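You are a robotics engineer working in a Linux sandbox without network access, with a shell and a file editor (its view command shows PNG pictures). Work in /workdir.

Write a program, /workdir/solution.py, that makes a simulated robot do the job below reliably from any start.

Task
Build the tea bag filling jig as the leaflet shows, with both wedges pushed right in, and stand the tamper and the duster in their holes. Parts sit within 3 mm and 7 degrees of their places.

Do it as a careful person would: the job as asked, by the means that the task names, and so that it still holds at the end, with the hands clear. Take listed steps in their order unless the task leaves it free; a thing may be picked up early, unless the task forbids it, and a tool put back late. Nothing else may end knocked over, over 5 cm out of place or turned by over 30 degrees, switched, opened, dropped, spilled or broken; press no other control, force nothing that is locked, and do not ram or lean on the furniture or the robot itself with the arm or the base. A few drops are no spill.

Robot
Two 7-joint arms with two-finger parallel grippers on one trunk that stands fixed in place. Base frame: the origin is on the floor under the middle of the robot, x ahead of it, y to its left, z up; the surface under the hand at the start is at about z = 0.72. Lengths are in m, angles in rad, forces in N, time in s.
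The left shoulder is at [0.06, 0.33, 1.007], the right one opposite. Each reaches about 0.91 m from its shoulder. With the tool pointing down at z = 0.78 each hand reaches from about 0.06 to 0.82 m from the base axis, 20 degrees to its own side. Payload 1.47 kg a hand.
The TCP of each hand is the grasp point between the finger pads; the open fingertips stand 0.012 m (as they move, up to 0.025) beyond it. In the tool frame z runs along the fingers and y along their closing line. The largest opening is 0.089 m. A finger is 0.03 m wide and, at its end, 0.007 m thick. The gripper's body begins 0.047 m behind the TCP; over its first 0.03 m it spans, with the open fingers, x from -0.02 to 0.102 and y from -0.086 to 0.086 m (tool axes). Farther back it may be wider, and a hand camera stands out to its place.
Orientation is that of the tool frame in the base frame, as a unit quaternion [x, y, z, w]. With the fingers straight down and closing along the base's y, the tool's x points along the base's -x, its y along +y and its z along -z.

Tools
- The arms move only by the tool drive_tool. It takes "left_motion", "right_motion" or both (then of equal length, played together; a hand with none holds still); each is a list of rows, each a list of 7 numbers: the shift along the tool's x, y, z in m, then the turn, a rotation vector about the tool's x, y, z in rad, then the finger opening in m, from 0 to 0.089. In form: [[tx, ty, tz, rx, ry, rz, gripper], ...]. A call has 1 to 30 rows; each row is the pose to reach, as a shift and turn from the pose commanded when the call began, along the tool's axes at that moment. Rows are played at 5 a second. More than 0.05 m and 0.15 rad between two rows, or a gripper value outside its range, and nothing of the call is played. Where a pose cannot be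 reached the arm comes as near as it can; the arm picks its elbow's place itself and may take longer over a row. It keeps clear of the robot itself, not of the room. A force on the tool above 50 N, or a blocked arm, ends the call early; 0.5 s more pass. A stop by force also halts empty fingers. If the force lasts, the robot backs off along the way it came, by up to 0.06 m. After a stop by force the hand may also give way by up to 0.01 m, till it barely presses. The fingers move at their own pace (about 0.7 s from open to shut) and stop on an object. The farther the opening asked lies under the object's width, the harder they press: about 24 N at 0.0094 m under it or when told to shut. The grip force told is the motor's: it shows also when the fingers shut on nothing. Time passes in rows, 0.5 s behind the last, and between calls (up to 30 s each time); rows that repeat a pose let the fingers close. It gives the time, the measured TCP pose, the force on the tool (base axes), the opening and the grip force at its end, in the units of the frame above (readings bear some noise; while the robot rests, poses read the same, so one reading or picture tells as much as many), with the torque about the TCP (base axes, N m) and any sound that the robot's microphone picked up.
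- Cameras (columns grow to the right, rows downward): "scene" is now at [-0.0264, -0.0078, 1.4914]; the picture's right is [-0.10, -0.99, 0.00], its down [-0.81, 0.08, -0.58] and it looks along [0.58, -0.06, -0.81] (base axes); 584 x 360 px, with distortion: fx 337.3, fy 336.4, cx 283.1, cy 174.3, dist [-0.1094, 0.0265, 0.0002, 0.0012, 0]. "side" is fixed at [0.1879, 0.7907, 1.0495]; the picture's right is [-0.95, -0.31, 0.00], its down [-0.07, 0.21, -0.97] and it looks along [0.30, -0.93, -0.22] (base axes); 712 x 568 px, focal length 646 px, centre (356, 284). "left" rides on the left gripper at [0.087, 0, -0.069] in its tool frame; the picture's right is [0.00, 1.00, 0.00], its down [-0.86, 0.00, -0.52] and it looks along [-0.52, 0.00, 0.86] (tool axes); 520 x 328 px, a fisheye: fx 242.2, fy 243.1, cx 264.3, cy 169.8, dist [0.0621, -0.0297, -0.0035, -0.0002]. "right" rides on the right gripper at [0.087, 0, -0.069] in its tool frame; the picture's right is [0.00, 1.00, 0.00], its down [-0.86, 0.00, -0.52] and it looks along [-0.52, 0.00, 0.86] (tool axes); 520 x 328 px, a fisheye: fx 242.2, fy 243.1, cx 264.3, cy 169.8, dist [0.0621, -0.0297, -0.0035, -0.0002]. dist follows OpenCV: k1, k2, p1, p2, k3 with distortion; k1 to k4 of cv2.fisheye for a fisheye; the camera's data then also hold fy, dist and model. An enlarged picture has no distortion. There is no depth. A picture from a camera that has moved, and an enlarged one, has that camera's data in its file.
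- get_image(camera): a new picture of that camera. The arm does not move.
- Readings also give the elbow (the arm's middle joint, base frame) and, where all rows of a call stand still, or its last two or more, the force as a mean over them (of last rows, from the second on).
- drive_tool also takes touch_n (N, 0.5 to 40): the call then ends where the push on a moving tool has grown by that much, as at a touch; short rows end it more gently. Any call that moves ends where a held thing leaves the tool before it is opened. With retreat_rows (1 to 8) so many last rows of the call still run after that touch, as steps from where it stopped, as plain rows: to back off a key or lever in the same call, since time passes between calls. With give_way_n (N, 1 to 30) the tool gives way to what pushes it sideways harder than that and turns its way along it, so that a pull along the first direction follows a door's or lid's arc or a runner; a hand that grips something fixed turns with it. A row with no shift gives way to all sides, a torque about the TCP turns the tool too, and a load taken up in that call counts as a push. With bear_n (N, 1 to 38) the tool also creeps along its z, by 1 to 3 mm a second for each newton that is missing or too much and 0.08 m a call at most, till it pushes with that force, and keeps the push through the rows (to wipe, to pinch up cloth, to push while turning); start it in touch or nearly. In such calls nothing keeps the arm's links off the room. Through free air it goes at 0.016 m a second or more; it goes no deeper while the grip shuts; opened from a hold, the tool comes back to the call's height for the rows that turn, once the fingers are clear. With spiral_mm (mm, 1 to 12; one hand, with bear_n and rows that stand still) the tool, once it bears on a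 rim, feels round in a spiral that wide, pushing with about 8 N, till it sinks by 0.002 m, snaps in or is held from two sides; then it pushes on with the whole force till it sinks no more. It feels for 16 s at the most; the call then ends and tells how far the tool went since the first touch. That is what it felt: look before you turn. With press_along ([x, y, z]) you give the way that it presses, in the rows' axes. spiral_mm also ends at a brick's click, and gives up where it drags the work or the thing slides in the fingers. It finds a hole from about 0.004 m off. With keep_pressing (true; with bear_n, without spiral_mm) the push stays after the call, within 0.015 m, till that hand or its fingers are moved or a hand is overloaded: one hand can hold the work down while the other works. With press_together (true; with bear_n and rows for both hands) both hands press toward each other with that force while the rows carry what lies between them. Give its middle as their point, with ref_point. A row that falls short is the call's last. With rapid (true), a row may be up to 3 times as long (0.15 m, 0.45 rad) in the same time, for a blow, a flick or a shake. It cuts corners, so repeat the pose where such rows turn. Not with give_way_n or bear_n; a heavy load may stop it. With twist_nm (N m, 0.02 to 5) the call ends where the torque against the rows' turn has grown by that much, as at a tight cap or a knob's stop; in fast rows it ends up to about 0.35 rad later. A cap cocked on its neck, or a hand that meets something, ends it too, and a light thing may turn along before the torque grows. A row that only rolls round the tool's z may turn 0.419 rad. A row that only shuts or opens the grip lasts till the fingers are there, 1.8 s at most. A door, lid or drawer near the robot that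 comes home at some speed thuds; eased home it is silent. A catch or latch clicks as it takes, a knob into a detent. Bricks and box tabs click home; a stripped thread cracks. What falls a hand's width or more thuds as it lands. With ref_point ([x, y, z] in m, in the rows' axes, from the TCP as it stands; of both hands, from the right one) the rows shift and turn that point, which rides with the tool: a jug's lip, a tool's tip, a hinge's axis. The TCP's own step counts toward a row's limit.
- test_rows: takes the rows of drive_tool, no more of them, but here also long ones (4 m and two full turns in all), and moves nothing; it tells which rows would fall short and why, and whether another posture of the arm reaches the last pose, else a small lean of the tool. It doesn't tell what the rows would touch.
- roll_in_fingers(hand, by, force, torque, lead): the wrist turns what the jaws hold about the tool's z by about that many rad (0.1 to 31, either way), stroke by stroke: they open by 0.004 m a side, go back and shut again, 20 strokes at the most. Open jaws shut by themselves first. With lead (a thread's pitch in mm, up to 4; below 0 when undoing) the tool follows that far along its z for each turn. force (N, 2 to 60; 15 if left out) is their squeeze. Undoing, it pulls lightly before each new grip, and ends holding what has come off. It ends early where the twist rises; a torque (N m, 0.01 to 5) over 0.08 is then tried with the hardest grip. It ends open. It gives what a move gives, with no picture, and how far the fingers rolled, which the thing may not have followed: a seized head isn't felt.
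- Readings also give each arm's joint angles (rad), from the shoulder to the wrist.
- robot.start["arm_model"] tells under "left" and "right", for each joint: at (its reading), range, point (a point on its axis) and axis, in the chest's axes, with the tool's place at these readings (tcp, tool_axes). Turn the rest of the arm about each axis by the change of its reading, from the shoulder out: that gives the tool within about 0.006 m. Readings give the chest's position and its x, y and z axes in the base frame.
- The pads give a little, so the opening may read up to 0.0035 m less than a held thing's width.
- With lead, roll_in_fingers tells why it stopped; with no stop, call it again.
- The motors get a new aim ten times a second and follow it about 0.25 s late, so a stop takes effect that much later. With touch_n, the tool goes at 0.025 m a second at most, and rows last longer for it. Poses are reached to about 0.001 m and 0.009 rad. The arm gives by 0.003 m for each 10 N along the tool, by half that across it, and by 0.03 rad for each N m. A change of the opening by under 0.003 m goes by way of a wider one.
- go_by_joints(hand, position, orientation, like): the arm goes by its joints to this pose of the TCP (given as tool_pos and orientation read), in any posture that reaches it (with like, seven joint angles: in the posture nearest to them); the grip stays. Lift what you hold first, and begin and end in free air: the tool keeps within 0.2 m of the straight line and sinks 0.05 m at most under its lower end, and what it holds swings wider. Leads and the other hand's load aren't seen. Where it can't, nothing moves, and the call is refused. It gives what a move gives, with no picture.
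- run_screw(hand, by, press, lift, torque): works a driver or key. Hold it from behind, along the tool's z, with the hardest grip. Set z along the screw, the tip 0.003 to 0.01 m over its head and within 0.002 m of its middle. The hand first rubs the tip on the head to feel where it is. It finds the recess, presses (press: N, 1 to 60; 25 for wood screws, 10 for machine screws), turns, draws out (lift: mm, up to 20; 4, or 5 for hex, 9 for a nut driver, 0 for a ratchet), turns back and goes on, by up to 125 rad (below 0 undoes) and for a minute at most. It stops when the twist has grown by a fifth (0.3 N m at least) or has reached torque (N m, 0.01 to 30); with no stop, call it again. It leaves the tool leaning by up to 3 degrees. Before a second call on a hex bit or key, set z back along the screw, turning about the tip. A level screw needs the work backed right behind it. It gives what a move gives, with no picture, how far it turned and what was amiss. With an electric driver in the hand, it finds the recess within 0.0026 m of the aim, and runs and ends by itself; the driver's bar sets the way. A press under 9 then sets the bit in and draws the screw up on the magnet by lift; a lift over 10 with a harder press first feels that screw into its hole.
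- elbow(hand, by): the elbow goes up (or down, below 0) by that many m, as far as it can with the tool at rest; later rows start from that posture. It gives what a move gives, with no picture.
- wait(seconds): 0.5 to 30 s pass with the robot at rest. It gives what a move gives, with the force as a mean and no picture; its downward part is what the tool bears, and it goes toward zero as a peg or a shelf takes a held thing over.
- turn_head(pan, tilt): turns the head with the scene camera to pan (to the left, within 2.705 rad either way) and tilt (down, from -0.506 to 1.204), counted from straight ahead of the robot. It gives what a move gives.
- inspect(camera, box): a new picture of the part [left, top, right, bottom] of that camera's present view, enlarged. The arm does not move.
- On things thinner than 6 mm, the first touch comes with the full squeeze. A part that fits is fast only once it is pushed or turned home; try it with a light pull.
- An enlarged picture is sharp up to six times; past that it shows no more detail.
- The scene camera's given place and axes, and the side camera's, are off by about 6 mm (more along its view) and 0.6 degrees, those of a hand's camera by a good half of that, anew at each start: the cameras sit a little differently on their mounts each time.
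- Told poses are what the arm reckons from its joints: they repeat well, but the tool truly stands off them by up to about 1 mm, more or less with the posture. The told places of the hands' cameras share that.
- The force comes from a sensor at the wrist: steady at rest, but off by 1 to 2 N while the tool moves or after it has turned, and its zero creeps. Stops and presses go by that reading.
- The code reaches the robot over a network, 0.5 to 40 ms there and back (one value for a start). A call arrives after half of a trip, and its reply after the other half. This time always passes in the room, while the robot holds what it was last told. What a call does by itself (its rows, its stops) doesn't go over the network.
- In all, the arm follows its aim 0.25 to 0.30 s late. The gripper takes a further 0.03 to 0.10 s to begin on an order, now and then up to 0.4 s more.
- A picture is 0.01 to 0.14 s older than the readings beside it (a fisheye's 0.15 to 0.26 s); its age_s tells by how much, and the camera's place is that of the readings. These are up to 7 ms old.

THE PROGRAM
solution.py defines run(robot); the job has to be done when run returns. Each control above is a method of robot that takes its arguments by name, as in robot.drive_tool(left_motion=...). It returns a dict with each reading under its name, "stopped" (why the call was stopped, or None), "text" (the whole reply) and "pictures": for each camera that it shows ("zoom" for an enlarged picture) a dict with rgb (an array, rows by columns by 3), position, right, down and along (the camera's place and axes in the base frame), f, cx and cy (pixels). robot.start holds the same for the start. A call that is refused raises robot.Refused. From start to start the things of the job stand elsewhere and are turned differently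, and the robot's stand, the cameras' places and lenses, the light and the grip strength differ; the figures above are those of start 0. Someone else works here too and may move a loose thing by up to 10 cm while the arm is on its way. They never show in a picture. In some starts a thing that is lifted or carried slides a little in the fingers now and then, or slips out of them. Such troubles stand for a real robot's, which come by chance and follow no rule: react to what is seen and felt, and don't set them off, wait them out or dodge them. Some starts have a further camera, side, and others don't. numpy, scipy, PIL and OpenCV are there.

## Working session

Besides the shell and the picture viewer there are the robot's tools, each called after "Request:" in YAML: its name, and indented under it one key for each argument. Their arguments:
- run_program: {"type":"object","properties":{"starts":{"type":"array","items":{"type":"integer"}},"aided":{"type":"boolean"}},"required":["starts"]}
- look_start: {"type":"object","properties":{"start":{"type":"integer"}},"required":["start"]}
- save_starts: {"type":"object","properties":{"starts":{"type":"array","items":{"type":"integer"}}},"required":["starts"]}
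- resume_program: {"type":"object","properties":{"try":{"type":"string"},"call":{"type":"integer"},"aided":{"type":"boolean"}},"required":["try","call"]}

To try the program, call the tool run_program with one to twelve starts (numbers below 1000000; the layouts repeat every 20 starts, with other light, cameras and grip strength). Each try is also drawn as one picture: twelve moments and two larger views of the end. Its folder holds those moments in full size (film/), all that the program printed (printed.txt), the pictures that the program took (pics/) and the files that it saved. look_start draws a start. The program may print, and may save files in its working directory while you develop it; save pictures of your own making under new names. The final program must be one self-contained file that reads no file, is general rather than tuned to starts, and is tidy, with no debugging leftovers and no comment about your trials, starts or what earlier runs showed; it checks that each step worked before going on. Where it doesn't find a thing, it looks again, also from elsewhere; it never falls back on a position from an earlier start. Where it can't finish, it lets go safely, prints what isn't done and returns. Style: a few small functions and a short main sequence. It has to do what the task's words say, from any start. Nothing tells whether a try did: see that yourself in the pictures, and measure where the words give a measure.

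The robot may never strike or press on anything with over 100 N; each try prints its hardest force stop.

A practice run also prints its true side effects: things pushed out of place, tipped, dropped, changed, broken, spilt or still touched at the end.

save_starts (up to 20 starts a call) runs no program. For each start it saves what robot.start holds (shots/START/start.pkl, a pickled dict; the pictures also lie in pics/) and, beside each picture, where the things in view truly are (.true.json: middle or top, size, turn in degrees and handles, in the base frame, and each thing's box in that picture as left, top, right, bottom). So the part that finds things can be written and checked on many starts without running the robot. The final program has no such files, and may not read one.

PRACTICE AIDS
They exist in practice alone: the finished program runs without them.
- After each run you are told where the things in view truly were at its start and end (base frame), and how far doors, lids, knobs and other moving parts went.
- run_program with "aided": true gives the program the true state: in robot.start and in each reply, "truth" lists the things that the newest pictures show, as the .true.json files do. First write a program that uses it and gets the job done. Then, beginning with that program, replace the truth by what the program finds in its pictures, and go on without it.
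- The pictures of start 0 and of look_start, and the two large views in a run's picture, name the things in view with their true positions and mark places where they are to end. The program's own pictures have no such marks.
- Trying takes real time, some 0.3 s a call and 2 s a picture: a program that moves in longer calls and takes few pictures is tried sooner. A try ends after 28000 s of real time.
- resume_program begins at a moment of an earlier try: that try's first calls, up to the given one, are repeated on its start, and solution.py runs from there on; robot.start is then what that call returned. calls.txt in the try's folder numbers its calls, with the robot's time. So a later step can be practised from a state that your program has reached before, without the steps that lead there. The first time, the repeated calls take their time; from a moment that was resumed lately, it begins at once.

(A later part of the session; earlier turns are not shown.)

```bash
cd /workdir; cat src/a_shapes.py src/b_vision.py
```

```text
"""Build the tea bag filling jig.

The parts are found by matching their shapes to enlarged pictures.  Each is gripped where the hand
has room both at the part and at its seat, lined up with the seat in one picture of the hand's own
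camera, set in by touch, and looked at again before the next one is fetched.
"""
from copy import copy
from dataclasses import dataclass, replace
from functools import cached_property, lru_cache
from itertools import product

import cv2
import numpy as np
from scipy.optimize import least_squares
from scipy.spatial import ConvexHull
from scipy.spatial.transform import Rotation

MM = 0.001
DEG = np.pi / 180
X, Y, Z = np.eye(3)


class Trouble(Exception):
    """A step did not work."""


def attempt(step, *arguments):
    """Run a step and tell whether it worked."""
    try:
        step(*arguments)
    except Trouble as trouble:
        print(f"Setback: {trouble}.")
        log("SETBACK", trouble)  #dev
        return False
    return True


# ---------------------------------------------------------------- poses (4 x 4 matrices)

def frame(shift=(0, 0, 0), turn=(0, 0, 0)):
    pose = np.eye(4)
    pose[:3, :3], pose[:3, 3] = Rotation.from_rotvec(turn).as_matrix(), shift
    return pose


def poses_of(turns, shifts):
    poses = np.tile(np.eye(4), (len(turns), 1, 1))
    poses[:, :3, :3], poses[:, :3, 3] = turns, shifts
    return poses


def inverse(pose):
    return np.linalg.inv(pose)


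def carry(pose, points):
    """Points moved by a pose, or by each of a list of poses."""
    if pose.ndim == 3:
        return points @ pose[:, :3, :3].transpose(0, 2, 1) + pose[:, None, :3, 3]
    return points @ pose[:3, :3].T + pose[:3, 3]


def shifted(pose, shift):
    return frame(shift) @ pose


def turn_of(pose):
    return Rotation.from_matrix(pose[..., :3, :3]).as_rotvec()


def unit(vectors):
    return vectors / (np.linalg.norm(vectors, axis=-1, keepdims=True) + 1e-12)


# ---------------------------------------------------------------- shapes (sizes in mm)

def oblong(length, width, z, x=0, y=0, radius=0):
    """Corners of a level rectangle, rounded by the radius."""
    angles = np.linspace(0, np.pi / 2, 4 if radius else 1)
    return np.array([[x + sx * (length / 2 - radius) + radius * np.cos(a + k * np.pi / 2),
                      y + sy * (width / 2 - radius) + radius * np.sin(a + k * np.pi / 2), z]
                     for k, (sx, sy) in enumerate([(1, 1), (-1, 1), (-1, -1), (1, -1)]) for a in angles])


def oval(length, width, z, x=0, y=0):
    a = np.arange(32) * np.pi / 16
    return np.c_[x + 0.5015 * length * np.cos(a), y + 0.5015 * width * np.sin(a), np.full(32, z)]


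def block(xs, ys, zs):
    return np.array([[x, y, z] for x in xs for y in ys for z in zs], float)


def lathed(*profile):
    return np.vstack([oval(diameter, diameter, z) for diameter, z in profile])


def eased(length, width, height, radius, ease, x=0):
    """A box with rounded corners whose top and bottom edges are eased."""
    levels = [(0, ease), (0.3 * ease, 0.3 * ease), (ease, 0)]
    levels += [(height - z, inset) for z, inset in levels]
    return np.vstack([oblong(length - 2 * i, width - 2 * i, z, x, 0, max(radius - i, 0.01)) for z, i in levels])


class Shape:
    """Convex pieces, with points along their edges and along marks (rims of holes) on their faces."""

    def __init__(self, pieces, marks=(), step=2.0):
        self.pieces, self.marks = pieces, marks
        hulls = [ConvexHull(piece * MM) for piece in pieces]
        self.solids = [np.unique(hull.equations.round(7), axis=0) for hull in hulls]
        self.facets = np.vstack([hull.points[hull.simplices] for hull in hulls])
        self.corners = np.vstack([hull.points[hull.vertices] for hull in hulls])
        rows = []
        for hull, solid in zip(hulls, self.solids):
            edges = self.sample(self.hull_edges(hull), step * MM)
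            others = [other for other in self.solids if other is not solid]
            rows.append(edges[np.all([outside(o, edges[:, :3]) > 5e-5 for o in others] + [edges[:, 12] > 0], axis=0)])
        for rim, normal in marks:
            rows.append(self.sample([(a, b, normal, normal) for a, b in zip(rim * MM, np.roll(rim * MM, 1, 0))],
                                    step * MM))
        rows = np.vstack(rows)
        self.points, self.tangents, self.left, self.right = np.split(rows[:, :12], 4, axis=1)
        self.lengths = rows[:, 12]
        bend = np.sum(self.left * self.right, axis=1)
        self.sharp = (bend < 0.4) | (bend > 0.99999)
        self.skin = np.vstack([self.corners, self.points])
        self.skin = self.skin[np.unique((self.skin / (1.5 * step * MM)).round(), axis=0, return_index=True)[1]]
        self.low, self.high = self.corners.min(0), self.corners.max(0)
        self.middle, self.radius = (self.low + self.high) / 2, np.linalg.norm(self.high - self.low) / 2

    @staticmethod
    def hull_edges(hull):
        normals = hull.equations[:, :3]
        return [(*hull.points[np.delete(hull.simplices[i], k)], normals[i], normals[j])
                for i, around in enumerate(hull.neighbors) for k, j in enumerate(around)
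                if j > i and normals[i] @ normals[j] < 0.9999]

    @staticmethod
    def sample(edges, step):
        rows = []
        for a, b, left, right in edges:
            length = np.linalg.norm(b - a)
            count = max(1, round(length / step))
            rows += [[*(a + (b - a) * (k + 0.5) / count), *((b - a) / length), *left, *right, length / count]
                     for k in range(count) if length > 0.2 * MM]
        return np.array(rows)

    def shown(self, eyes, index=slice(None)):
        """Which edge points form an outline or a crease for each eye (given in the shape's frame)."""
        left, right = (eyes @ side[index].T > np.sum(self.points[index] * side[index], axis=1)
                       for side in (self.left, self.right))
        return (left != right) | (left & self.sharp[index])

    def exits(self, points, eye, share=1.0):
        """How far along the way from each point to the eye it leaves the shape; 0 if it meets none within the share."""
        exits, rays = np.zeros(len(points)), eye - points
        near = np.linalg.norm(np.cross(self.middle - points, unit(rays)), axis=1) < self.radius
        for solid in self.solids:
            start, slope = points[near] @ solid[:, :3].T + solid[:, 3] + 0.1 * MM, rays[near] @ solid[:, :3].T + 1e-12
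            enter = np.where(slope < 0, -start / slope, 0).max(axis=1)
            leave = np.where(slope > 0, -start / slope, 1).min(axis=1)
            exits[near] = np.maximum(exits[near], leave * (np.maximum(enter, 0) < np.minimum(leave, share)))
        return exits

    def gaps(self, points, limit):
        """How far each point lies from the shape, up to the limit; below 0 inside it."""
        gaps, margin = np.full(points.shape[:-1], float(limit)), max(limit, 0)
        near = np.all((points > self.low - margin) & (points < self.high + margin), axis=-1)
        if near.any():
            gaps[near] = np.minimum(limit, np.min([outside(solid, points[near]) for solid in self.solids], axis=0))
        return gaps

    @cached_property
    def dots(self):
        """Points about a centimetre apart all over the surface."""
        shares = np.array([(i, j, 16 - i - j) for i in range(17) for j in range(17 - i)]) / 16
        dots = np.vstack([self.corners, *(shares @ self.facets)])
        return dots[np.unique((dots / 0.012).round(), axis=0, return_index=True)[1]]


def joined(bodies):
    """Several shapes, each with its pose, as one shape."""
    pieces, marks = [], []
    for shape, pose in bodies:
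        pieces += [carry(pose, piece * MM) / MM for piece in shape.pieces]
        marks += [(carry(pose, rim * MM) / MM, pose[:3, :3] @ normal) for rim, normal in shape.marks]
    return Shape(pieces, marks)


def outside(solid, points):
    return (points @ solid[:, :3].T + solid[:, 3]).max(axis=1)


def hidden(bodies, points, eye, share=1.0):
    """For which points one of the bodies lies on the way to the eye."""
    exits = [shape.exits(carry(inverse(pose), points), carry(inverse(pose), eye), share) for shape, pose in bodies]
    return np.any(np.reshape(exits, (len(bodies), len(points))), axis=0)


ROW_X, TOOL_X = 20, -35                      # rows of seats across the base, from its middle
POCKETS_Y, POSTS_Y, TOOLS_Y = (-93, -31, 31, 93), (-140, 140), {"tamper": 50, "duster": -50}
BASE_TOP, FLOOR, SHOULDER, BAR_THICK, COLLAR = 24, 8, 95, 12, 43

SHAPES = {
    "base": Shape([block((-55, 55), (-162, 162), (0, BASE_TOP))],
                  [(oblong(35.4, 51.4, BASE_TOP, ROW_X, y), Z) for y in POCKETS_Y]
                  + [(oblong(41.2, 15.2, BASE_TOP, ROW_X, y), Z) for y in POSTS_Y]
                  + [(oval(d, d, BASE_TOP, TOOL_X, y), Z) for d, y in zip((15.6, 19.6), TOOLS_Y.values())], step=3),
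    "holder": Shape([eased(50, 34, 50.2, 5, 0.8), np.vstack([oval(41.2, 26.7, z) for z in (40, 73.8)])],
                    [(oval(39.4, 24.9, 73.8), Z), (oblong(43, 29, 50.2, radius=2), Z)]),
    "upright": Shape([np.vstack([oblong(12, 36, 0), oblong(14, 40, 1.5), oblong(14, 40, SHOULDER)]),
                      np.vstack([oblong(14, 26, SHOULDER), oblong(14, 26, 125.2), oblong(12.4, 22, 127)])],
                     [(oblong(10.4, 11, side * 7, 112.4)[:, ::-1], side * X) for side in (-1, 1)]),
    "bar": Shape([block((-175, 175), (-27, 27), (0, BAR_THICK))],
                 [(rim, side * Z) for z, side in ((BAR_THICK, 1), (0, -1)) for rim in
                  [oval(17.6, 17.6, z, y) for y in POCKETS_Y] + [oblong(15.2, 27.2, z, y) for y in POSTS_Y]], step=3),
    "wedge": Shape([eased(18, 18, 18, 1, 1, 10.5),
                    np.vstack([block((-12.5, 2), (-5, 5), (0, 9.5)), block((-19.5,), (-3, 3), (0, 6))])], step=1),
    "funnel": Shape([lathed((13, 0), (16, 2), (16, COLLAR)), lathed((26, COLLAR), (26, 45)),
                     lathed((26, 45), (52, 63), (52, 75))], [(oval(49, 49, 75), Z)]),
    "tamper": Shape([lathed((11, 0), (14, 2), (14, 70)), lathed((14, 70), (22, 76), (22, 90), (14, 95))]),
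    "funnel rack": Shape([block((-62.5, 62.5), (-62.5, 62.5), (0, 30))],
                         [(oval(17.2, 17.2, 30, x, y), Z) for x in (-42, 42) for y in (-42, 42)], step=3),
    "tool rack": Shape([block((-29, 29), (-108, 108), (0, 24))],
                       [(oblong(41.2, 15.2, 24, 0, y), Z) for y in (85, 30)]
                       + [(oval(d, d, 24, 0, y), Z) for d, y in ((15.6, -25), (19.6, -80))], step=3),
    "duster": Shape([lathed((15, 0), (18, 2), (18, 58), (17.4, 70)), lathed((16, 70), (21, 91), (14, 97))],
                    [(oval(18, 18, 58)[k:k + 2], unit(oval(18, 18, 0)[k])) for k in range(31)]),
}


def fingertip(gap):
    """How far the fingertips stand beyond the TCP at this opening."""
    return np.interp(gap, np.array([0, 15, 30, 40, 55, 70, 89]) * MM, np.array([24.3, 25, 25, 24, 21.7, 18.3, 12]) * MM)


@lru_cache(None)
def hand_shape(gap_mm):
    """The gripper with its camera and the wrist behind it, in the tool frame."""
    half, tip = gap_mm / 2, fingertip(gap_mm * MM) / MM
    knuckle_y, knuckle_z = (np.interp(gap_mm, [0, 30, 55, 89], v) for v in ([52, 66, 76, 87], [-40, -47, -55, -70]))
    finger = [block((-16, 16), (half, half + 6.6), (tip - 41, tip)),
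              block((-9, 9), (half + 6, half + 13.3), (tip - 41, tip - 9)),
              np.vstack([block((-14, 14), (half + 2, half + 16), (tip - 41,)),
                         block((-14, 14), (half / 2 + 5, half + 22), (tip - 68,))]),
              np.vstack([block((-8, 8), (half + 16,), (tip - 42,)), block((-8, 8), (45,), (knuckle_z - 26,)),
                         block((-8, 8), (knuckle_y,), (knuckle_z - 4, knuckle_z + 4))])]
    body = [np.vstack([block((-22, 22), (-51, 51), (-47,)), block((-36, 36), (-52, 52), (-125,)),
                       oval(80, 90, -160)]),
            lathed((84, -160), (84, -215)), block((-59, -30), (-20, 20), (-120, -81)),
            np.vstack([block((x,), (-14, 14), (z,)) for x, z in ((73, -77), (95, -65), (107, -87), (85, -99))]),
            np.vstack([block((30,), (-6, 6), (-130, -116)), block((82,), (-6, 6), (-97, -83))])]
    return Shape(finger + [piece * (1, -1, 1) for piece in finger] + body, step=3)


# ---------------------------------------------------------------- matching shapes to pictures

class View:
    """An enlarged (undistorted) picture, its camera's pose, and a mask of where the robot is not in the way."""

    def __init__(self, picture, mount):
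        self.told = np.eye(4)
        self.told[:3] = np.column_stack([picture[key] for key in ("right", "down", "along", "position")])
        self.told[:3, :3] = Rotation.from_matrix(self.told[:3, :3]).as_matrix()
        self.pose = self.told @ mount
        self.f, self.centre = picture["f"], np.array([picture["cx"], picture["cy"]]) - 0.5
        self.rgb = picture["rgb"].astype(np.float32)
        self.smooth = cv2.GaussianBlur(self.rgb, (0, 0), 0.8)
        self.size = np.array(self.rgb.shape[1::-1])
        tints = np.log((self.smooth[::4, ::4, 0] + 6) / (self.smooth[::4, ::4, 2] + 6))
        self.cast = np.clip(np.percentile(tints, 30), -0.25, 0.25)
        self.free, self.fields = np.ones(self.size[::-1], bool), {}

    def mask(self, hands, balls):
        """Leave out what the hands' shapes and the balls round the arms' links hide."""
        cells = np.stack(np.meshgrid(*(np.arange(2, n, 4) for n in self.size)), axis=-1)
        rays = unit(np.c_[cells.reshape(-1, 2) - self.centre, np.full(cells.size // 2, self.f)]) @ self.told[:3, :3].T
        eye = self.told[:3, 3]
        along = np.maximum(rays @ (balls - eye).T, 0)
        covered = np.any(np.sum((balls - eye) ** 2, axis=1) - along ** 2 < LINK_RADIUS ** 2, axis=1)
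        covered |= hidden(hands, eye + 1.5 * rays, eye, 0.99)
        covered = cv2.dilate(covered.reshape(cells.shape[:2]).astype(np.uint8), np.ones((3, 3)))
        self.free = cv2.resize(covered, self.size.tolist(), interpolation=cv2.INTER_NEAREST) == 0
        return self

    def project(self, points):
        local = (points - self.pose[:3, 3]) @ self.pose[:3, :3]
        return self.f * local[..., :2] / np.maximum(local[..., 2:], 0.01) + self.centre

    def inside(self, pixels, border=3):
        kept = np.clip(pixels, border, self.size - 1 - border)
        return np.all(kept == pixels, axis=-1) & self.free[kept[..., 1].astype(int), kept[..., 0].astype(int)]

    def scale(self, point):
        """Pixels per metre at the point."""
        return self.f / max((point - self.pose[:3, 3]) @ self.pose[:3, 2], 0.05)

    def field(self, blur):
        """The direction of the picture's edges as a doubled angle, about 1 long on a clear edge."""
        if blur not in self.fields:
            image = cv2.GaussianBlur(np.sqrt(self.rgb), (0, 0), max(0.9, 0.6 * blur))
            gx, gy = (cv2.Sobel(image, cv2.CV_32F, *order, scale=1 / 8) for order in ((1, 0), (0, 1)))
            xx, yy, xy = (cv2.GaussianBlur(a.sum(axis=2), (0, 0), 0.7 * blur) for a in (gx * gx, gy * gy, gx * gy))
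            faint = (0.13 / max(1.0, 0.6 * blur)) ** 2
            self.fields[blur] = np.dstack([xx - yy, 2 * xy]) / (xx + yy + faint)[..., None]
        return self.fields[blur]

    def shows(self, points, blockers):
        return self.inside(self.project(points)) & ~hidden(blockers, points, self.pose[:3, 3])

    def visible(self, shape, pose, blockers=()):
        """Indices of the shape's edge points that this view shows."""
        index = np.flatnonzero(shape.shown(carry(inverse(pose), self.pose[:3, 3])))
        return index[self.shows(carry(pose, shape.points[index]), [(shape, pose), *blockers])]

    def trace(self, points, tangents):
        """Pixels of edge points, the edges' normals there, and how far they are foreshortened."""
        pixels = self.project(points)
        along = self.project(points + tangents * MM) - pixels
        return pixels, unit(along[..., ::-1] * (1, -1)), np.linalg.norm(along, axis=-1)


def lookup(image, pixels):
    flat = pixels.reshape(-1, 2).astype(np.float32)
    grid = np.resize(flat, (len(flat) // 1000 + 1, 1000, 2))
    values = cv2.remap(image, grid, None, cv2.INTER_LINEAR, borderMode=cv2.BORDER_REPLICATE)
    return values.reshape(grid.shape[0] * 1000, -1)[:len(flat)].reshape(*pixels.shape[:-1], -1)


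def agreement(view, points, tangents, blur):
    """How well the picture's edges run along the given ones, and the weight of each point."""
    pixels, normals, stretch = view.trace(points, tangents)
    field = lookup(view.field(blur), pixels)
    nx, ny = normals[..., 0], normals[..., 1]
    return field[..., 0] * (nx * nx - ny * ny) + field[..., 1] * 2 * nx * ny, stretch * view.inside(pixels)


def scores(shape, poses, views, slack, thin=1):
    """For many poses at once: how well the shape's edges match the views, within about the slack."""
    total, seen = np.zeros(len(poses)), np.zeros(len(poses))
    middles = carry(poses, shape.middle[None])[:, 0]
    chosen = np.arange(0, len(shape.points), thin * max(1, int(slack / MM / 1.5)))
    for view in views:
        pixels, scale = view.project(middles), view.scale(middles.mean(axis=0))
        near = np.flatnonzero(np.all(np.abs(pixels - view.size / 2) < view.size / 2 + shape.radius * scale, axis=1))
        for batch in np.array_split(near, len(near) // 1000 + 1) if len(near) else ():
            turns, places = poses[batch, :3, :3], poses[batch, :3, 3]
            which, index = np.nonzero(shape.shown(np.einsum("nij,ni->nj", turns, view.pose[:3, 3] - places), chosen))
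            points, tangents = (np.einsum("nij,nj->ni", turns[which], a[chosen[index]])
                                for a in (shape.points, shape.tangents))
            match, weight = agreement(view, points + places[which], tangents, max(1, round(0.6 * slack * scale)))
            weight = weight * shape.lengths[chosen[index]]
            count, inside, length, fitting = (np.bincount(which, w, len(batch)) + 1e-12
                                              for w in (None, weight > 0, weight, weight * match))
            total[batch] += inside / count * fitting / length * (inside > 0.5)
            seen[batch] += inside / count
    return total / np.maximum(seen, 0.8)


def shortlist(shape, poses, views, slack):
    """The more promising poses, with their scores."""
    if len(poses) > 1500:
        poses = poses[np.argsort(-scores(shape, poses, views, slack, thin=5))[:1500]]
    return poses, scores(shape, poses, views, slack) if len(poses) else np.zeros(0)


def warmth(views, points):
    """How much redder than blue the points look in each view, against the view's palest parts; nan if unseen."""
    found = []
    for view in views:
        pixels = view.project(points)
        colour = lookup(view.smooth, pixels) + 6
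        found.append(np.where(view.inside(pixels), np.log(colour[..., 0] / colour[..., 2]) - view.cast, np.nan))
    return np.array(found)


def edge_offsets(view, pixels, normals, reach):
    """How far along each normal the nearest clear edge lies (pixels), and how clear it is."""
    steps = np.arange(-np.ceil(2 * reach) - 3, np.ceil(2 * reach) + 4) / 2
    line = pixels[:, None] + steps[:, None] * normals[:, None]
    along = (normals[:, ::-1] * (1, -1))[:, None]
    profile = sum(lookup(view.smooth, line + k * along) for k in (-1.2, 0, 1.2)) / 3
    slope = np.linalg.norm(profile[:, 2:] - profile[:, :-2], axis=2) / np.sqrt(profile[:, 1:-1].mean(axis=2) + 10)
    before, middle, after = slope[:, :-2], slope[:, 1:-1], slope[:, 2:]
    clear = np.where((middle >= before) & (middle > after), middle ** 2 / (middle ** 2 + 0.5 ** 2), 0)
    best = np.argmax(clear * middle ** 0.3 * np.exp(-(steps[2:-2] / reach) ** 2), axis=1)
    before, middle, after, clear = (a[np.arange(len(best)), best] for a in (before, middle, after, clear))
    fraction = np.clip((before - after) / (2 * np.minimum(before - 2 * middle + after, -1e-9)), -0.5, 0.5)
    return steps[2:-2][best] + fraction / 2, clear


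@dataclass
class Match:
    pose: np.ndarray
    quality: float          # share of the visible edges that the pictures bear out
    seen: float             # share of the outline that is in view


def spread_of(shifts, turns):
    """A spread from three shifts in mm and three turns in degrees."""
    return np.r_[np.array(shifts) * MM, np.array(turns) * DEG]


def fit(shape, guess, views, spread, blockers=(), reach=3 * MM, axes=None, prior=None):
    """Draw a pose onto the edges of the views.

    spread gives how far the shape may lie from the prior (the guess, if there is none): three shifts
    and three turns, along and about the given axes (by default the base frame's, at the shape's origin).
    """
    prior = guess if prior is None else prior
    axes = frame(prior[:3, 3]) if axes is None else axes
    local = inverse(axes) @ prior

    def posed(change):
        return axes @ frame(change[:3], change[3:]) @ local

    first = inverse(axes) @ guess @ inverse(local)
    change, stiffness = np.r_[first[:3, 3], turn_of(first)], np.diag(1 / np.square(spread))
    for round_, width in enumerate(reach * np.array([1, 0.8, 0.6, 0.45, 0.3, 0.2, 0.12, 0.1, 0.1])):
        pose, nudged = posed(change), [posed(change + 1e-5 * e) for e in np.eye(6)]
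        if round_ % 4 == 0:
            indices = [view.visible(shape, pose, blockers) for view in views]
        normal, pull, found, length = stiffness.copy(), -stiffness @ change, 0.0, 1e-9
        for view, index in zip(views, indices):
            if len(index) < 5:
                continue
            points = carry(pose, shape.points[index])
            pixels, normals, stretch = view.trace(points, shape.tangents[index] @ pose[:3, :3].T)
            window = max(1.5, width * view.scale(points.mean(axis=0)))
            offsets, clear = edge_offsets(view, pixels, normals, window)
            slopes = np.column_stack([np.sum((view.project(carry(p, shape.points[index])) - pixels) * normals, axis=1)
                                      for p in nudged]) / 1e-5
            span = stretch * shape.lengths[index] / MM
            weight = span * clear / (1 + (2.5 * offsets / window) ** 2) ** 2 / 8
            normal += slopes.T * weight @ slopes
            pull += slopes.T @ (weight * offsets)
            found += np.sum(span * np.minimum(1, 2 * clear) * (np.abs(offsets) < 0.75 * window))
            length += span.sum()
        change = change + np.linalg.solve(normal, pull)
    pose = posed(change)
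    seen = [shape.lengths[index].sum() / shape.lengths[shape.shown(carry(inverse(pose), view.pose[:3, 3]))].sum()
            for view, index in zip(views, indices)]
    return Match(pose, found / length, max(seen))


def grid_round(pose, axes, spread, radius, most):
    """At most so many poses that cover twice the spread round a pose (the first of them), and their spacing."""
    for step in 1.5 * MM * 1.15 ** np.arange(40):
        steps = step * np.repeat((1, 1 / radius), 3)
        counts = (2 * np.array(spread) / steps).astype(int)
        if np.prod(2 * counts + 1) <= most:
            break
    grid = steps * list(product(*(sorted(range(-count, count + 1), key=abs) for count in counts)))
    changes = poses_of(Rotation.from_rotvec(grid[:, 3:]).as_matrix(), grid[:, :3])
    return axes @ changes @ inverse(axes) @ pose, step


def search(shape, guess, views, spread, blockers=(), axes=None, most=1500):
    """Like fit, but it also starts from the most promising poses round the guess, and takes the best."""
    axes = frame(carry(guess, shape.middle)) if axes is None else axes
    poses, step = grid_round(guess, axes, spread, shape.radius, most)
    box = block(*np.c_[shape.low, shape.high])
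    marks, boxes, matches, index = scores(shape, poses, views, step), carry(poses, box), [], 0
    while len(matches) < 5 and marks[index] > -1:
        matches.append(fit(shape, poses[index], views, spread, blockers, max(2 * MM, 1.3 * step), axes, guess))
        for pose in (poses[index], matches[-1].pose):
            marks[np.abs(boxes - carry(pose, box)).max(axis=(1, 2)) < 0.9 * step] = -1
        index = marks.argmax()
    return max(matches, key=lambda match: match.quality + 0.02 * (match is matches[0]))
```

```bash
cd /workdir; cat src/c_arm.py src/d_plan.py src/e_hand.py
```

```text
# ---------------------------------------------------------------- the arms' joints

LINK_RADIUS = 0.05


class Joints:
    """Kinematics of one arm, for many postures at once; solutions leave the third joint as it is."""

    def __init__(self, model, chest):
        self.points, self.axes = np.array(model["point"]) + chest, unit(np.array(model["axis"]))
        self.zero, self.limits = np.array(model["at"]), np.array(model["range"])
        self.tool = np.eye(4)
        self.tool[:3] = np.column_stack([*model["tool_axes"], np.array(model["tcp"]) + chest])
        self.side = np.sign(self.points[0, 1])

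    def forward(self, angles):
        """Tool poses, and the points and directions of the joints' axes."""
        pose, points, axes = np.tile(np.eye(4), (len(angles), 1, 1)), [], []
        for point, axis, turn in zip(self.points, self.axes, (angles - self.zero).T):
            points.append(pose[:, :3, :3] @ point + pose[:, :3, 3])
            axes.append(pose[:, :3, :3] @ axis)
            turns = Rotation.from_rotvec(turn[:, None] * axis).as_matrix()
            pose = pose @ poses_of(turns, point - turns @ point)
        return pose @ self.tool, np.stack(points, 1), np.stack(axes, 1)

    def seeds(self, poses):
        """Rough angles for the poses, with the elbow upright."""
        angles = np.tile([0, 0, 0, 1.6, 0, 1.4, 0.0], (len(poses), 1))
        out = poses[:, :3, 3] - 0.2 * poses[:, :3, 2] - self.points[0]
        angles[:, 0] = -self.side * np.arctan2(out[:, 1], out[:, 0])
        now, _, axes = self.forward(angles)
        angles[:, 6] = np.arctan2(np.sum(np.cross(now[:, :3, 1], poses[:, :3, 1]) * axes[:, 6], axis=1),
                                  np.sum(now[:, :3, 1] * poses[:, :3, 1], axis=1))
        return angles

    def solve(self, poses, seed=None):
        """Joint angles for the poses, and how awkward each is (infinite where it is out of reach)."""
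        angles, free = self.seeds(poses) if seed is None else np.tile(seed, (len(poses), 1)), [0, 1, 3, 4, 5, 6]
        for _ in range(22):
            now, points, axes = self.forward(angles)
            error = np.c_[poses[:, :3, 3] - now[:, :3, 3], 0.3 * turn_of(poses @ inverse(now))]
            slopes = np.concatenate([np.cross(axes, now[:, None, :3, 3] - points), 0.3 * axes], axis=2)[:, free]
            step = np.linalg.solve(slopes @ slopes.transpose(0, 2, 1) + 2e-4 * np.eye(6), slopes @ error[..., None])
            angles[:, free] += step[..., 0] * np.minimum(1, 0.35 / (np.abs(step).max(axis=1) + 1e-9))
        angles[:, 6] = (angles[:, 6] + np.pi) % (2 * np.pi) - np.pi
        room = np.minimum(angles - self.limits[:, 0], self.limits[:, 1] - angles)
        slack = np.c_[room[:, 6] - 0.15, room[:, 3] - 0.1, angles[:, 3] - 0.75, angles[:, 5] - 0.2,
                      1.9 - np.abs(angles[:, 4])]
        reached = (np.linalg.norm(error, axis=1) < 2 * MM) & (slack.min(axis=1) > 0)
        awkward = np.sum(np.maximum(0, 1 - slack / 0.4) ** 2, axis=1) + 2 * np.maximum(0, angles[:, 0] - 0.6)
        return angles, np.where(reached, awkward, np.inf)

    def balls(self, angles):
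        """Centres of balls of radius LINK_RADIUS that cover the links."""
        _, points, axes = self.forward(angles)
        shoulder, elbow, wrist, flange = (points[:, k] for k in (1, 3, 4, 6))
        bend = wrist + axes[:, 4] * np.sum((elbow - wrist) * axes[:, 4], axis=1, keepdims=True)
        centres = [a + (b - a) * t for a, b in ((shoulder, elbow), (bend, wrist)) for t in np.linspace(0.1, 1, 6)]
        above = axes[:, 6] * np.sum((wrist - flange) * axes[:, 6], axis=1, keepdims=True)
        centres += [elbow + 0.085 * self.side * axes[:, 3], bend + 0.04 * self.side * axes[:, 3],
                    wrist - 0.05 * self.side * axes[:, 5], flange + 0.6 * above, flange + 1.1 * above]
        return np.stack(centres, 1)

# ---------------------------------------------------------------- room for the hand

@dataclass(eq=False)
class Thing:
    kind: str
    pose: np.ndarray

    @property
    def body(self):
        return SHAPES[self.kind], self.pose

    @property
    def middle(self):
        return carry(self.pose, SHAPES[self.kind].middle)


TABLE_Z = 0.72
TABLE_X, TABLE_Y = (-250, 85), (-460, 440)                 # the working area round the base, in mm
SURROUNDINGS = Shape([block((-900, 600), (-585, -485), (-100, 900)),                       # the wall
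                      np.vstack([block((85, 270), (-455, -20), (0,)), block((232, 270), (-455, -20), (275,))]),
                      np.vstack([block((90, 270), (5, 435), (0,)), block((120, 270), (5, 435), (273,))])], step=6)
UNSURVEYED = Shape([block(TABLE_X, TABLE_Y, (0, 150))], step=20)
PARKED = {side: Shape([block((-200, 370), (side * 265, side * 530), (960, 1500))], step=20) for side in (-1, 1)}


def clearance(shape, pose, bodies, limit):
    """The least gap between a shape and the bodies, up to the limit."""
    for other, place in bodies:
        into = inverse(place) @ pose
        middle = carry(into, shape.middle)
        if np.linalg.norm(middle - np.clip(middle, other.low, other.high)) < shape.radius + limit:
            limit = other.gaps(carry(into, shape.skin), limit).min()
            limit = shape.gaps(carry(inverse(into), other.skin), limit).min()
    return limit


def least_gaps(points, bodies, limit):
    """For each set of points, the least gap to the bodies, up to the limit."""
    low, high = points.reshape(-1, 3).min(axis=0), points.reshape(-1, 3).max(axis=0)
    gaps = np.full(len(points), limit)
    for shape, pose in bodies:
        middle = carry(pose, shape.middle)
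        if np.linalg.norm(middle - np.clip(middle, low, high)) < shape.radius + limit:
            gaps = np.minimum(gaps, shape.gaps(carry(inverse(pose), points), limit).min(axis=1))
    return gaps


def link_room(joints, angles, walls):
    """For each posture, the least gap between the arm's links and the walls."""
    return least_gaps(joints.balls(angles), walls, 0.05 + LINK_RADIUS) - LINK_RADIUS


def lowest(shape, pose):
    return carry(pose, shape.corners)[:, 2].min()


@dataclass(eq=False)
class Grip:
    tool: np.ndarray        # the tool's pose in the part's frame
    width: float
    cost: float

    def hand(self, slack):
        return hand_shape(round(min(self.width + slack, 0.089) / MM))


# For each part: the closing axis, the width, a point between the pads, how far the fingertips' corners go past
# that point lengthwise and sideways (all in mm), and a cost that ranks the grips.
HOLDS = {
    "holder": [(Y, 34, (0, 0, 38), 11, 16, 0), (Y, 34, (0, 0, 43), 7, 16, 0.4), (X, 50, (0, 0, 38), 11, 15, 0.3),
               (X, 50, (0, 0, 43), 7, 15, 0.7), (Y, 34, (0, 0, 25), 5, 8, 1.5), (X, 50, (0, 0, 25), 5, 6, 1.5)],
    "upright": [(X, 14, (0, 0, 104), 14, 16, 0), (X, 14, (0, 0, 116), 10, 16, 0.4), (Y, 26, (0, 0, 113), 12, 16, 0.2),
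                (Y, 40, (0, 0, 86), 10, 16, 0.3), (Y, 40, (0, 0, 72), 20, 5, 1), (Y, 40, (0, 0, 45), 20, 5, 1.5),
                (X, 14, (0, 0, 45), 20, 12, 1.5)],
    "bar": [(Y, 54, (x, 0, 6), 4, 16, abs(x) / 25) for x in (*range(-45, 46, 15), -170, -120, 120, 170)],
    "wedge": [(across, 18, (10.5, 0, 9), 6.5, 6.5, abs(across[2])) for across in (Y, -Y, Z, -Z)],
    "funnel": [(Y, 52, (0, 0, 69), 14, 16, 0), (Y, 16, (0, 0, 22), 14, 8, 1.5)],
    "tamper": [(Y, 22, (0, 0, 83), 12, 16, 0), (Y, 22, (0, 0, 83), 22, 8.5, 0.7), (Y, 14, (0, 0, 42), 16, 6, 1.5)],
    "duster": [(Y, 20, (0, 0, 72), 12, 16, 0), (Y, 18, (0, 0, 40), 16, 6.5, 0.7)],
}
LIFTING_COST = 3                             # a grip that costs more is only good for sliding a part
SPINS = {"holder": 2, "upright": 2, "bar": 2, "wedge": 1, "funnel": 24, "tamper": 24, "duster": 24}


def contact(shape, grip):
    """How far up from near the fingertips both pads bear on the part."""
    pad = block(np.arange(-14, 15), (0,), np.arange(-38, -1)) * MM + Z * fingertip(grip.width)
    faces = [carry(grip.tool, pad + Y * side * (grip.width / 2 - 0.2 * MM)) for side in (-1, 1)]
    touching = pad[np.all(shape.gaps(np.array(faces), MM) < 0, axis=0)]
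    return pad[:, 2].max() - touching[:, 2].min() if len(touching) > 15 else 0


@lru_cache(None)
def grips(kind):
    """All ways to hold a part: each hold with the fingers leaning about the closing axis."""
    found, shape = [], SHAPES[kind]
    for (across, width, point, deep, wide, cost), side in product(HOLDS[kind], (1, -1)):
        level, down = np.eye(4), -X if across[2] else -Z
        level[:3] = np.column_stack([np.cross(across, down), across, down, np.array(point) * MM])
        for lean in np.arange(0, 181, 10) * DEG:
            cos, sin = np.cos(lean), np.sin(lean)
            tip = np.array([side * (wide - 16 * abs(cos)), 0, np.sign(cos) * (deep - 16 * sin)]) * MM
            grip = Grip(level @ frame(tip, Y * side * lean) @ frame(-Z * fingertip(width * MM)), width * MM, cost)
            room = clearance(grip.hand(8 * MM), grip.tool, [(shape, np.eye(4))], 0.01)
            if room > 3 * MM and contact(shape, grip) > 2.5 * MM:
                found.append(grip)
    return found


def spins(kind):
    """The turns about its own axis that leave a part looking the same."""
    return np.array([frame(turn=Z * 2 * np.pi * k / SPINS[kind]) for k in range(SPINS[kind])])


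@dataclass
class Stance:
    """A hand's pose at a part, the part's matching pose, the spare opening of the fingers and the wrist's angle."""
    tool: np.ndarray
    part: np.ndarray
    slack: float
    wrist: float
    cost: float


class Site:
    """The stances that one hand can take at one pose of a part, worked out as they are asked for."""

    def __init__(self, joints, kind, pose, bodies, walls, table, rise, slacks, wanted):
        self.joints, self.bodies, self.walls = joints, bodies + walls, walls
        self.rise, self.slacks, self.wanted = rise, slacks, wanted
        self.parts, self.radius, self.known = pose @ spins(kind), SHAPES[kind].radius, {}
        self.tools = np.array([self.parts @ grip.tool for grip in grips(kind)])
        lean = np.arccos(np.clip(-self.tools[..., 2, 2], -1, 1))
        lows = np.array([carry(tools, grip.hand(0).corners)[..., 2].min(axis=1) for tools, grip in zip(self.tools, grips(kind))])
        tried = (lean < 66 * DEG) & (np.abs(self.tools[..., 2, 1]) < 0.7) & (lows > table + 1.4 * MM)
        self.costs, self.angles = np.full(lean.shape, np.inf), np.zeros((*lean.shape, 7))
        if tried.any():
            self.angles[tried], low = joints.solve(self.tools[tried])
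            above, high = joints.solve(shifted(self.tools[tried], Z * rise))
            high[np.abs(above - self.angles[tried]).max(axis=1) > 1] = np.inf
            self.costs[tried] = 0.6 * low + 0.3 * high + (lean[tried] / (35 * DEG)) ** 2

    def best(self, index, grip, wrist=None):
        """The cheapest stance with a grip; turning the wrist away from the given angle costs extra."""
        best, costs = Stance(None, None, 0, 0, np.inf), self.costs[index]
        if wrist is not None:
            costs = costs + 5 * self.radius * np.abs(self.angles[index, :, 6] - wrist)
        for k in np.argsort(costs):
            for extra, slack in enumerate(self.slacks):
                cost = costs[k] + 0.6 * extra
                if cost < best.cost:
                    if (index, k, slack) not in self.known:
                        self.known[index, k, slack] = self.crowding(grip, slack, self.tools[index, k], self.angles[index, k])
                    cost += self.known[index, k, slack]
                if cost < best.cost:
                    best = Stance(self.tools[index, k], self.parts[k], slack, self.angles[index, k, 6], cost)
        return best

    def crowding(self, grip, slack, tool, angles):
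        """A cost for how near the hand and the arm come to things on the way down."""
        room = min(self.wanted, link_room(self.joints, angles[None], self.walls)[0] - 5 * MM)
        for rise in np.array([0, 0.2, 0.45, 1]) * self.rise:
            room = clearance(grip.hand(slack), shifted(tool, Z * rise), self.bodies, room)
            if room < 0.2 * self.wanted:
                return np.inf
        return 4 * (1 - room / self.wanted) ** 2


def best_transfer(kind, source, target, lifting):
    """The cheapest grip that suits both sites: cost, grip and the two stances."""
    best = (np.inf, None, None, None)
    floor = np.array([grip.cost for grip in grips(kind)]) + source.costs.min(axis=1) + target.costs.min(axis=1)
    for index in np.argsort(floor):
        if floor[index] >= best[0]:
            break
        grip = grips(kind)[index]
        if lifting and grip.cost > LIFTING_COST:
            continue
        down = target.best(index, grip)
        up = source.best(index, grip, down.wrist) if np.isfinite(down.cost) else down
        if grip.cost + up.cost + down.cost < best[0]:
            best = (grip.cost + up.cost + down.cost, grip, up, down)
    return best


@lru_cache(None)
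def seats(kind):
    """Where the parts of a kind belong, in the base's frame."""
    bar_top, across = FLOOR + SHOULDER + BAR_THICK, Z * np.pi / 2
    places = {"holder": [((ROW_X, y, FLOOR), across) for y in POCKETS_Y],
              "upright": [((ROW_X, y, FLOOR), across) for y in POSTS_Y],
              "bar": [((ROW_X, 0, FLOOR + SHOULDER), across)],
              "wedge": [((ROW_X, y + np.sign(y) * 5.5, bar_top), np.sign(y) * across) for y in POSTS_Y],
              "funnel": [((ROW_X, y, bar_top - COLLAR), 0 * Z) for y in POCKETS_Y],
              **{tool: [((TOOL_X, y, FLOOR), 0 * Z)] for tool, y in TOOLS_Y.items()}}
    return [frame(np.array(place) * MM, turn) for place, turn in places.get(kind, ())]


def sits(kind, pose, seat):
    """Whether a part is in its seat; a wedge counts once its tip has entered the tenon."""
    change, middle = inverse(seat) @ pose, SHAPES[kind].middle
    shift = carry(change, middle) - middle
    if kind == "wedge":
        shift[0] -= np.clip(shift[0], 0, 13.5 * MM)
    turn = np.abs(turn_of(change @ spins(kind))[:, 2]).min() * (SPINS[kind] <= 2)
    return np.linalg.norm(shift) < 3.5 * MM and change[2, 2] > np.cos(6 * DEG) and turn < 9 * DEG


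# The ways in which a part can lie besides standing: the direction in the part that then points down.
FALLEN = {"holder": (X, Y, Z), "upright": (X, Y), "wedge": (X, Y, -Y, Z), "funnel": ((61, 0, -18), Z),
          "tamper": ((74, 0, -4),), "duster": (X,)}


@lru_cache(None)
def rests(kind):
    """The poses in which a part can rest on the plane z = 0, with its middle over the origin; standing first."""
    found = []
    for down in unit(np.array([-Z, *FALLEN.get(kind, ())])):
        pose = frame(turn=np.arccos(-down[2]) * (unit(np.cross(down, -Z)) if abs(down[2]) < 0.99 else Y))
        found.append(shifted(pose, -np.r_[carry(pose, SHAPES[kind].middle)[:2], lowest(SHAPES[kind], pose)]))
    return found


# ---------------------------------------------------------------- driving a hand

POINTING_DOWN = frame(turn=Y * np.pi)
LENS = frame((0.087, 0, -0.069), Y * -0.544) @ frame(turn=Z * np.pi / 2)      # a hand's camera in its tool frame
WIDE_OPEN = 0.089


class Hand:
    """One arm with its gripper and camera.  aim is the commanded pose; grasp is the load's pose in the tool."""

    def __init__(self, robot, name, readings):
        self.robot, self.name, self.readings = robot, name, readings
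        self.joints = Joints(robot.start["arm_model"][name], np.array(robot.start["chest position"]))
        self.side = int(self.joints.side)
        self.aim, self.opening = self.pose, WIDE_OPEN
        self.load = self.grasp = self.grip = None
        self.parked = False

    def reading(self, name):
        return np.array(self.readings[f"{self.name}_{name}"], float)

    @property
    def pose(self):
        return frame(self.reading("tool_pos"), Rotation.from_quat(self.reading("orientation")).as_rotvec())

    @property
    def load_pose(self):
        return self.pose @ self.grasp

    @property
    def shape(self):
        return hand_shape(int(np.clip(round(self.reading("finger_gap") / MM), 0, 89)))

    @property
    def holding(self):
        return self.load is not None and self.reading("finger_gap") > self.opening + 2 * MM

    def placing(self, pose, shift=(0, 0, 0)):
        """The tool's pose that brings the load to a pose, shifted."""
        return shifted(pose, shift) @ inverse(self.grasp)

    def call(self, control, aim=None, **arguments):
        """Use one of the robot's controls; tells why it stopped early, if it did."""
        reply = getattr(self.robot, control)(**arguments)
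        self.readings.update(reply)
        self.aim = self.pose if reply["stopped"] else self.aim if aim is None else aim
        return reply["stopped"]

    def move(self, *targets, speed=0.12, **options):
        """Go straight to a pose, or to several in turn."""
        steps = [np.zeros(6)]
        for target in targets:
            change = inverse(self.aim) @ target
            step = np.r_[change[:3, 3], turn_of(change)]
            count = max(np.linalg.norm((step - steps[-1])[:3]) / speed / 0.2, np.linalg.norm((step - steps[-1])[3:]) / 0.08)
            steps += list(np.linspace(steps[-1], step, 1 + int(np.clip(np.ceil(count), 1, 30 // len(targets))))[1:])
        rows = [[*step.tolist(), self.opening] for step in steps[1:]]
        return self.call("drive_tool", targets[-1], **{f"{self.name}_motion": rows}, **options)

    def rise(self, height, **options):
        return self.move(shifted(self.aim, Z * height), **options)

    def steer(self, *targets, **options):
        """Move so that the measured pose, rather than the commanded one, comes to the targets."""
        lag = inverse(self.pose) @ self.aim
        return self.move(*(target @ lag for target in targets), **options)

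    def swing(self, target, angles):
        """Go to a pose by the joints or, where that is refused, along the same path by rows."""
        try:
            return self.call("go_by_joints", target, hand=self.name, position=target[:3, 3].tolist(), like=angles.tolist(),
                             orientation=Rotation.from_matrix(target[:3, :3]).as_quat().tolist())
        except self.robot.Refused:
            path = self.joints.forward(np.linspace(self.reading("joint angles"), angles, 13))[0]
            stops = (self.move(*poses, speed=0.15) for poses in np.split(path[1:], 4))
            return next(filter(None, stops), None) or self.move(target)

    def rest(self, seconds=0.5):
        self.call("wait", seconds=seconds)

    def set_fingers(self, opening):
        self.opening = float(np.clip(opening, 0, WIDE_OPEN))
        self.call("drive_tool", **{f"{self.name}_motion": [[0, 0, 0, 0, 0, 0, self.opening]] * 3})
```

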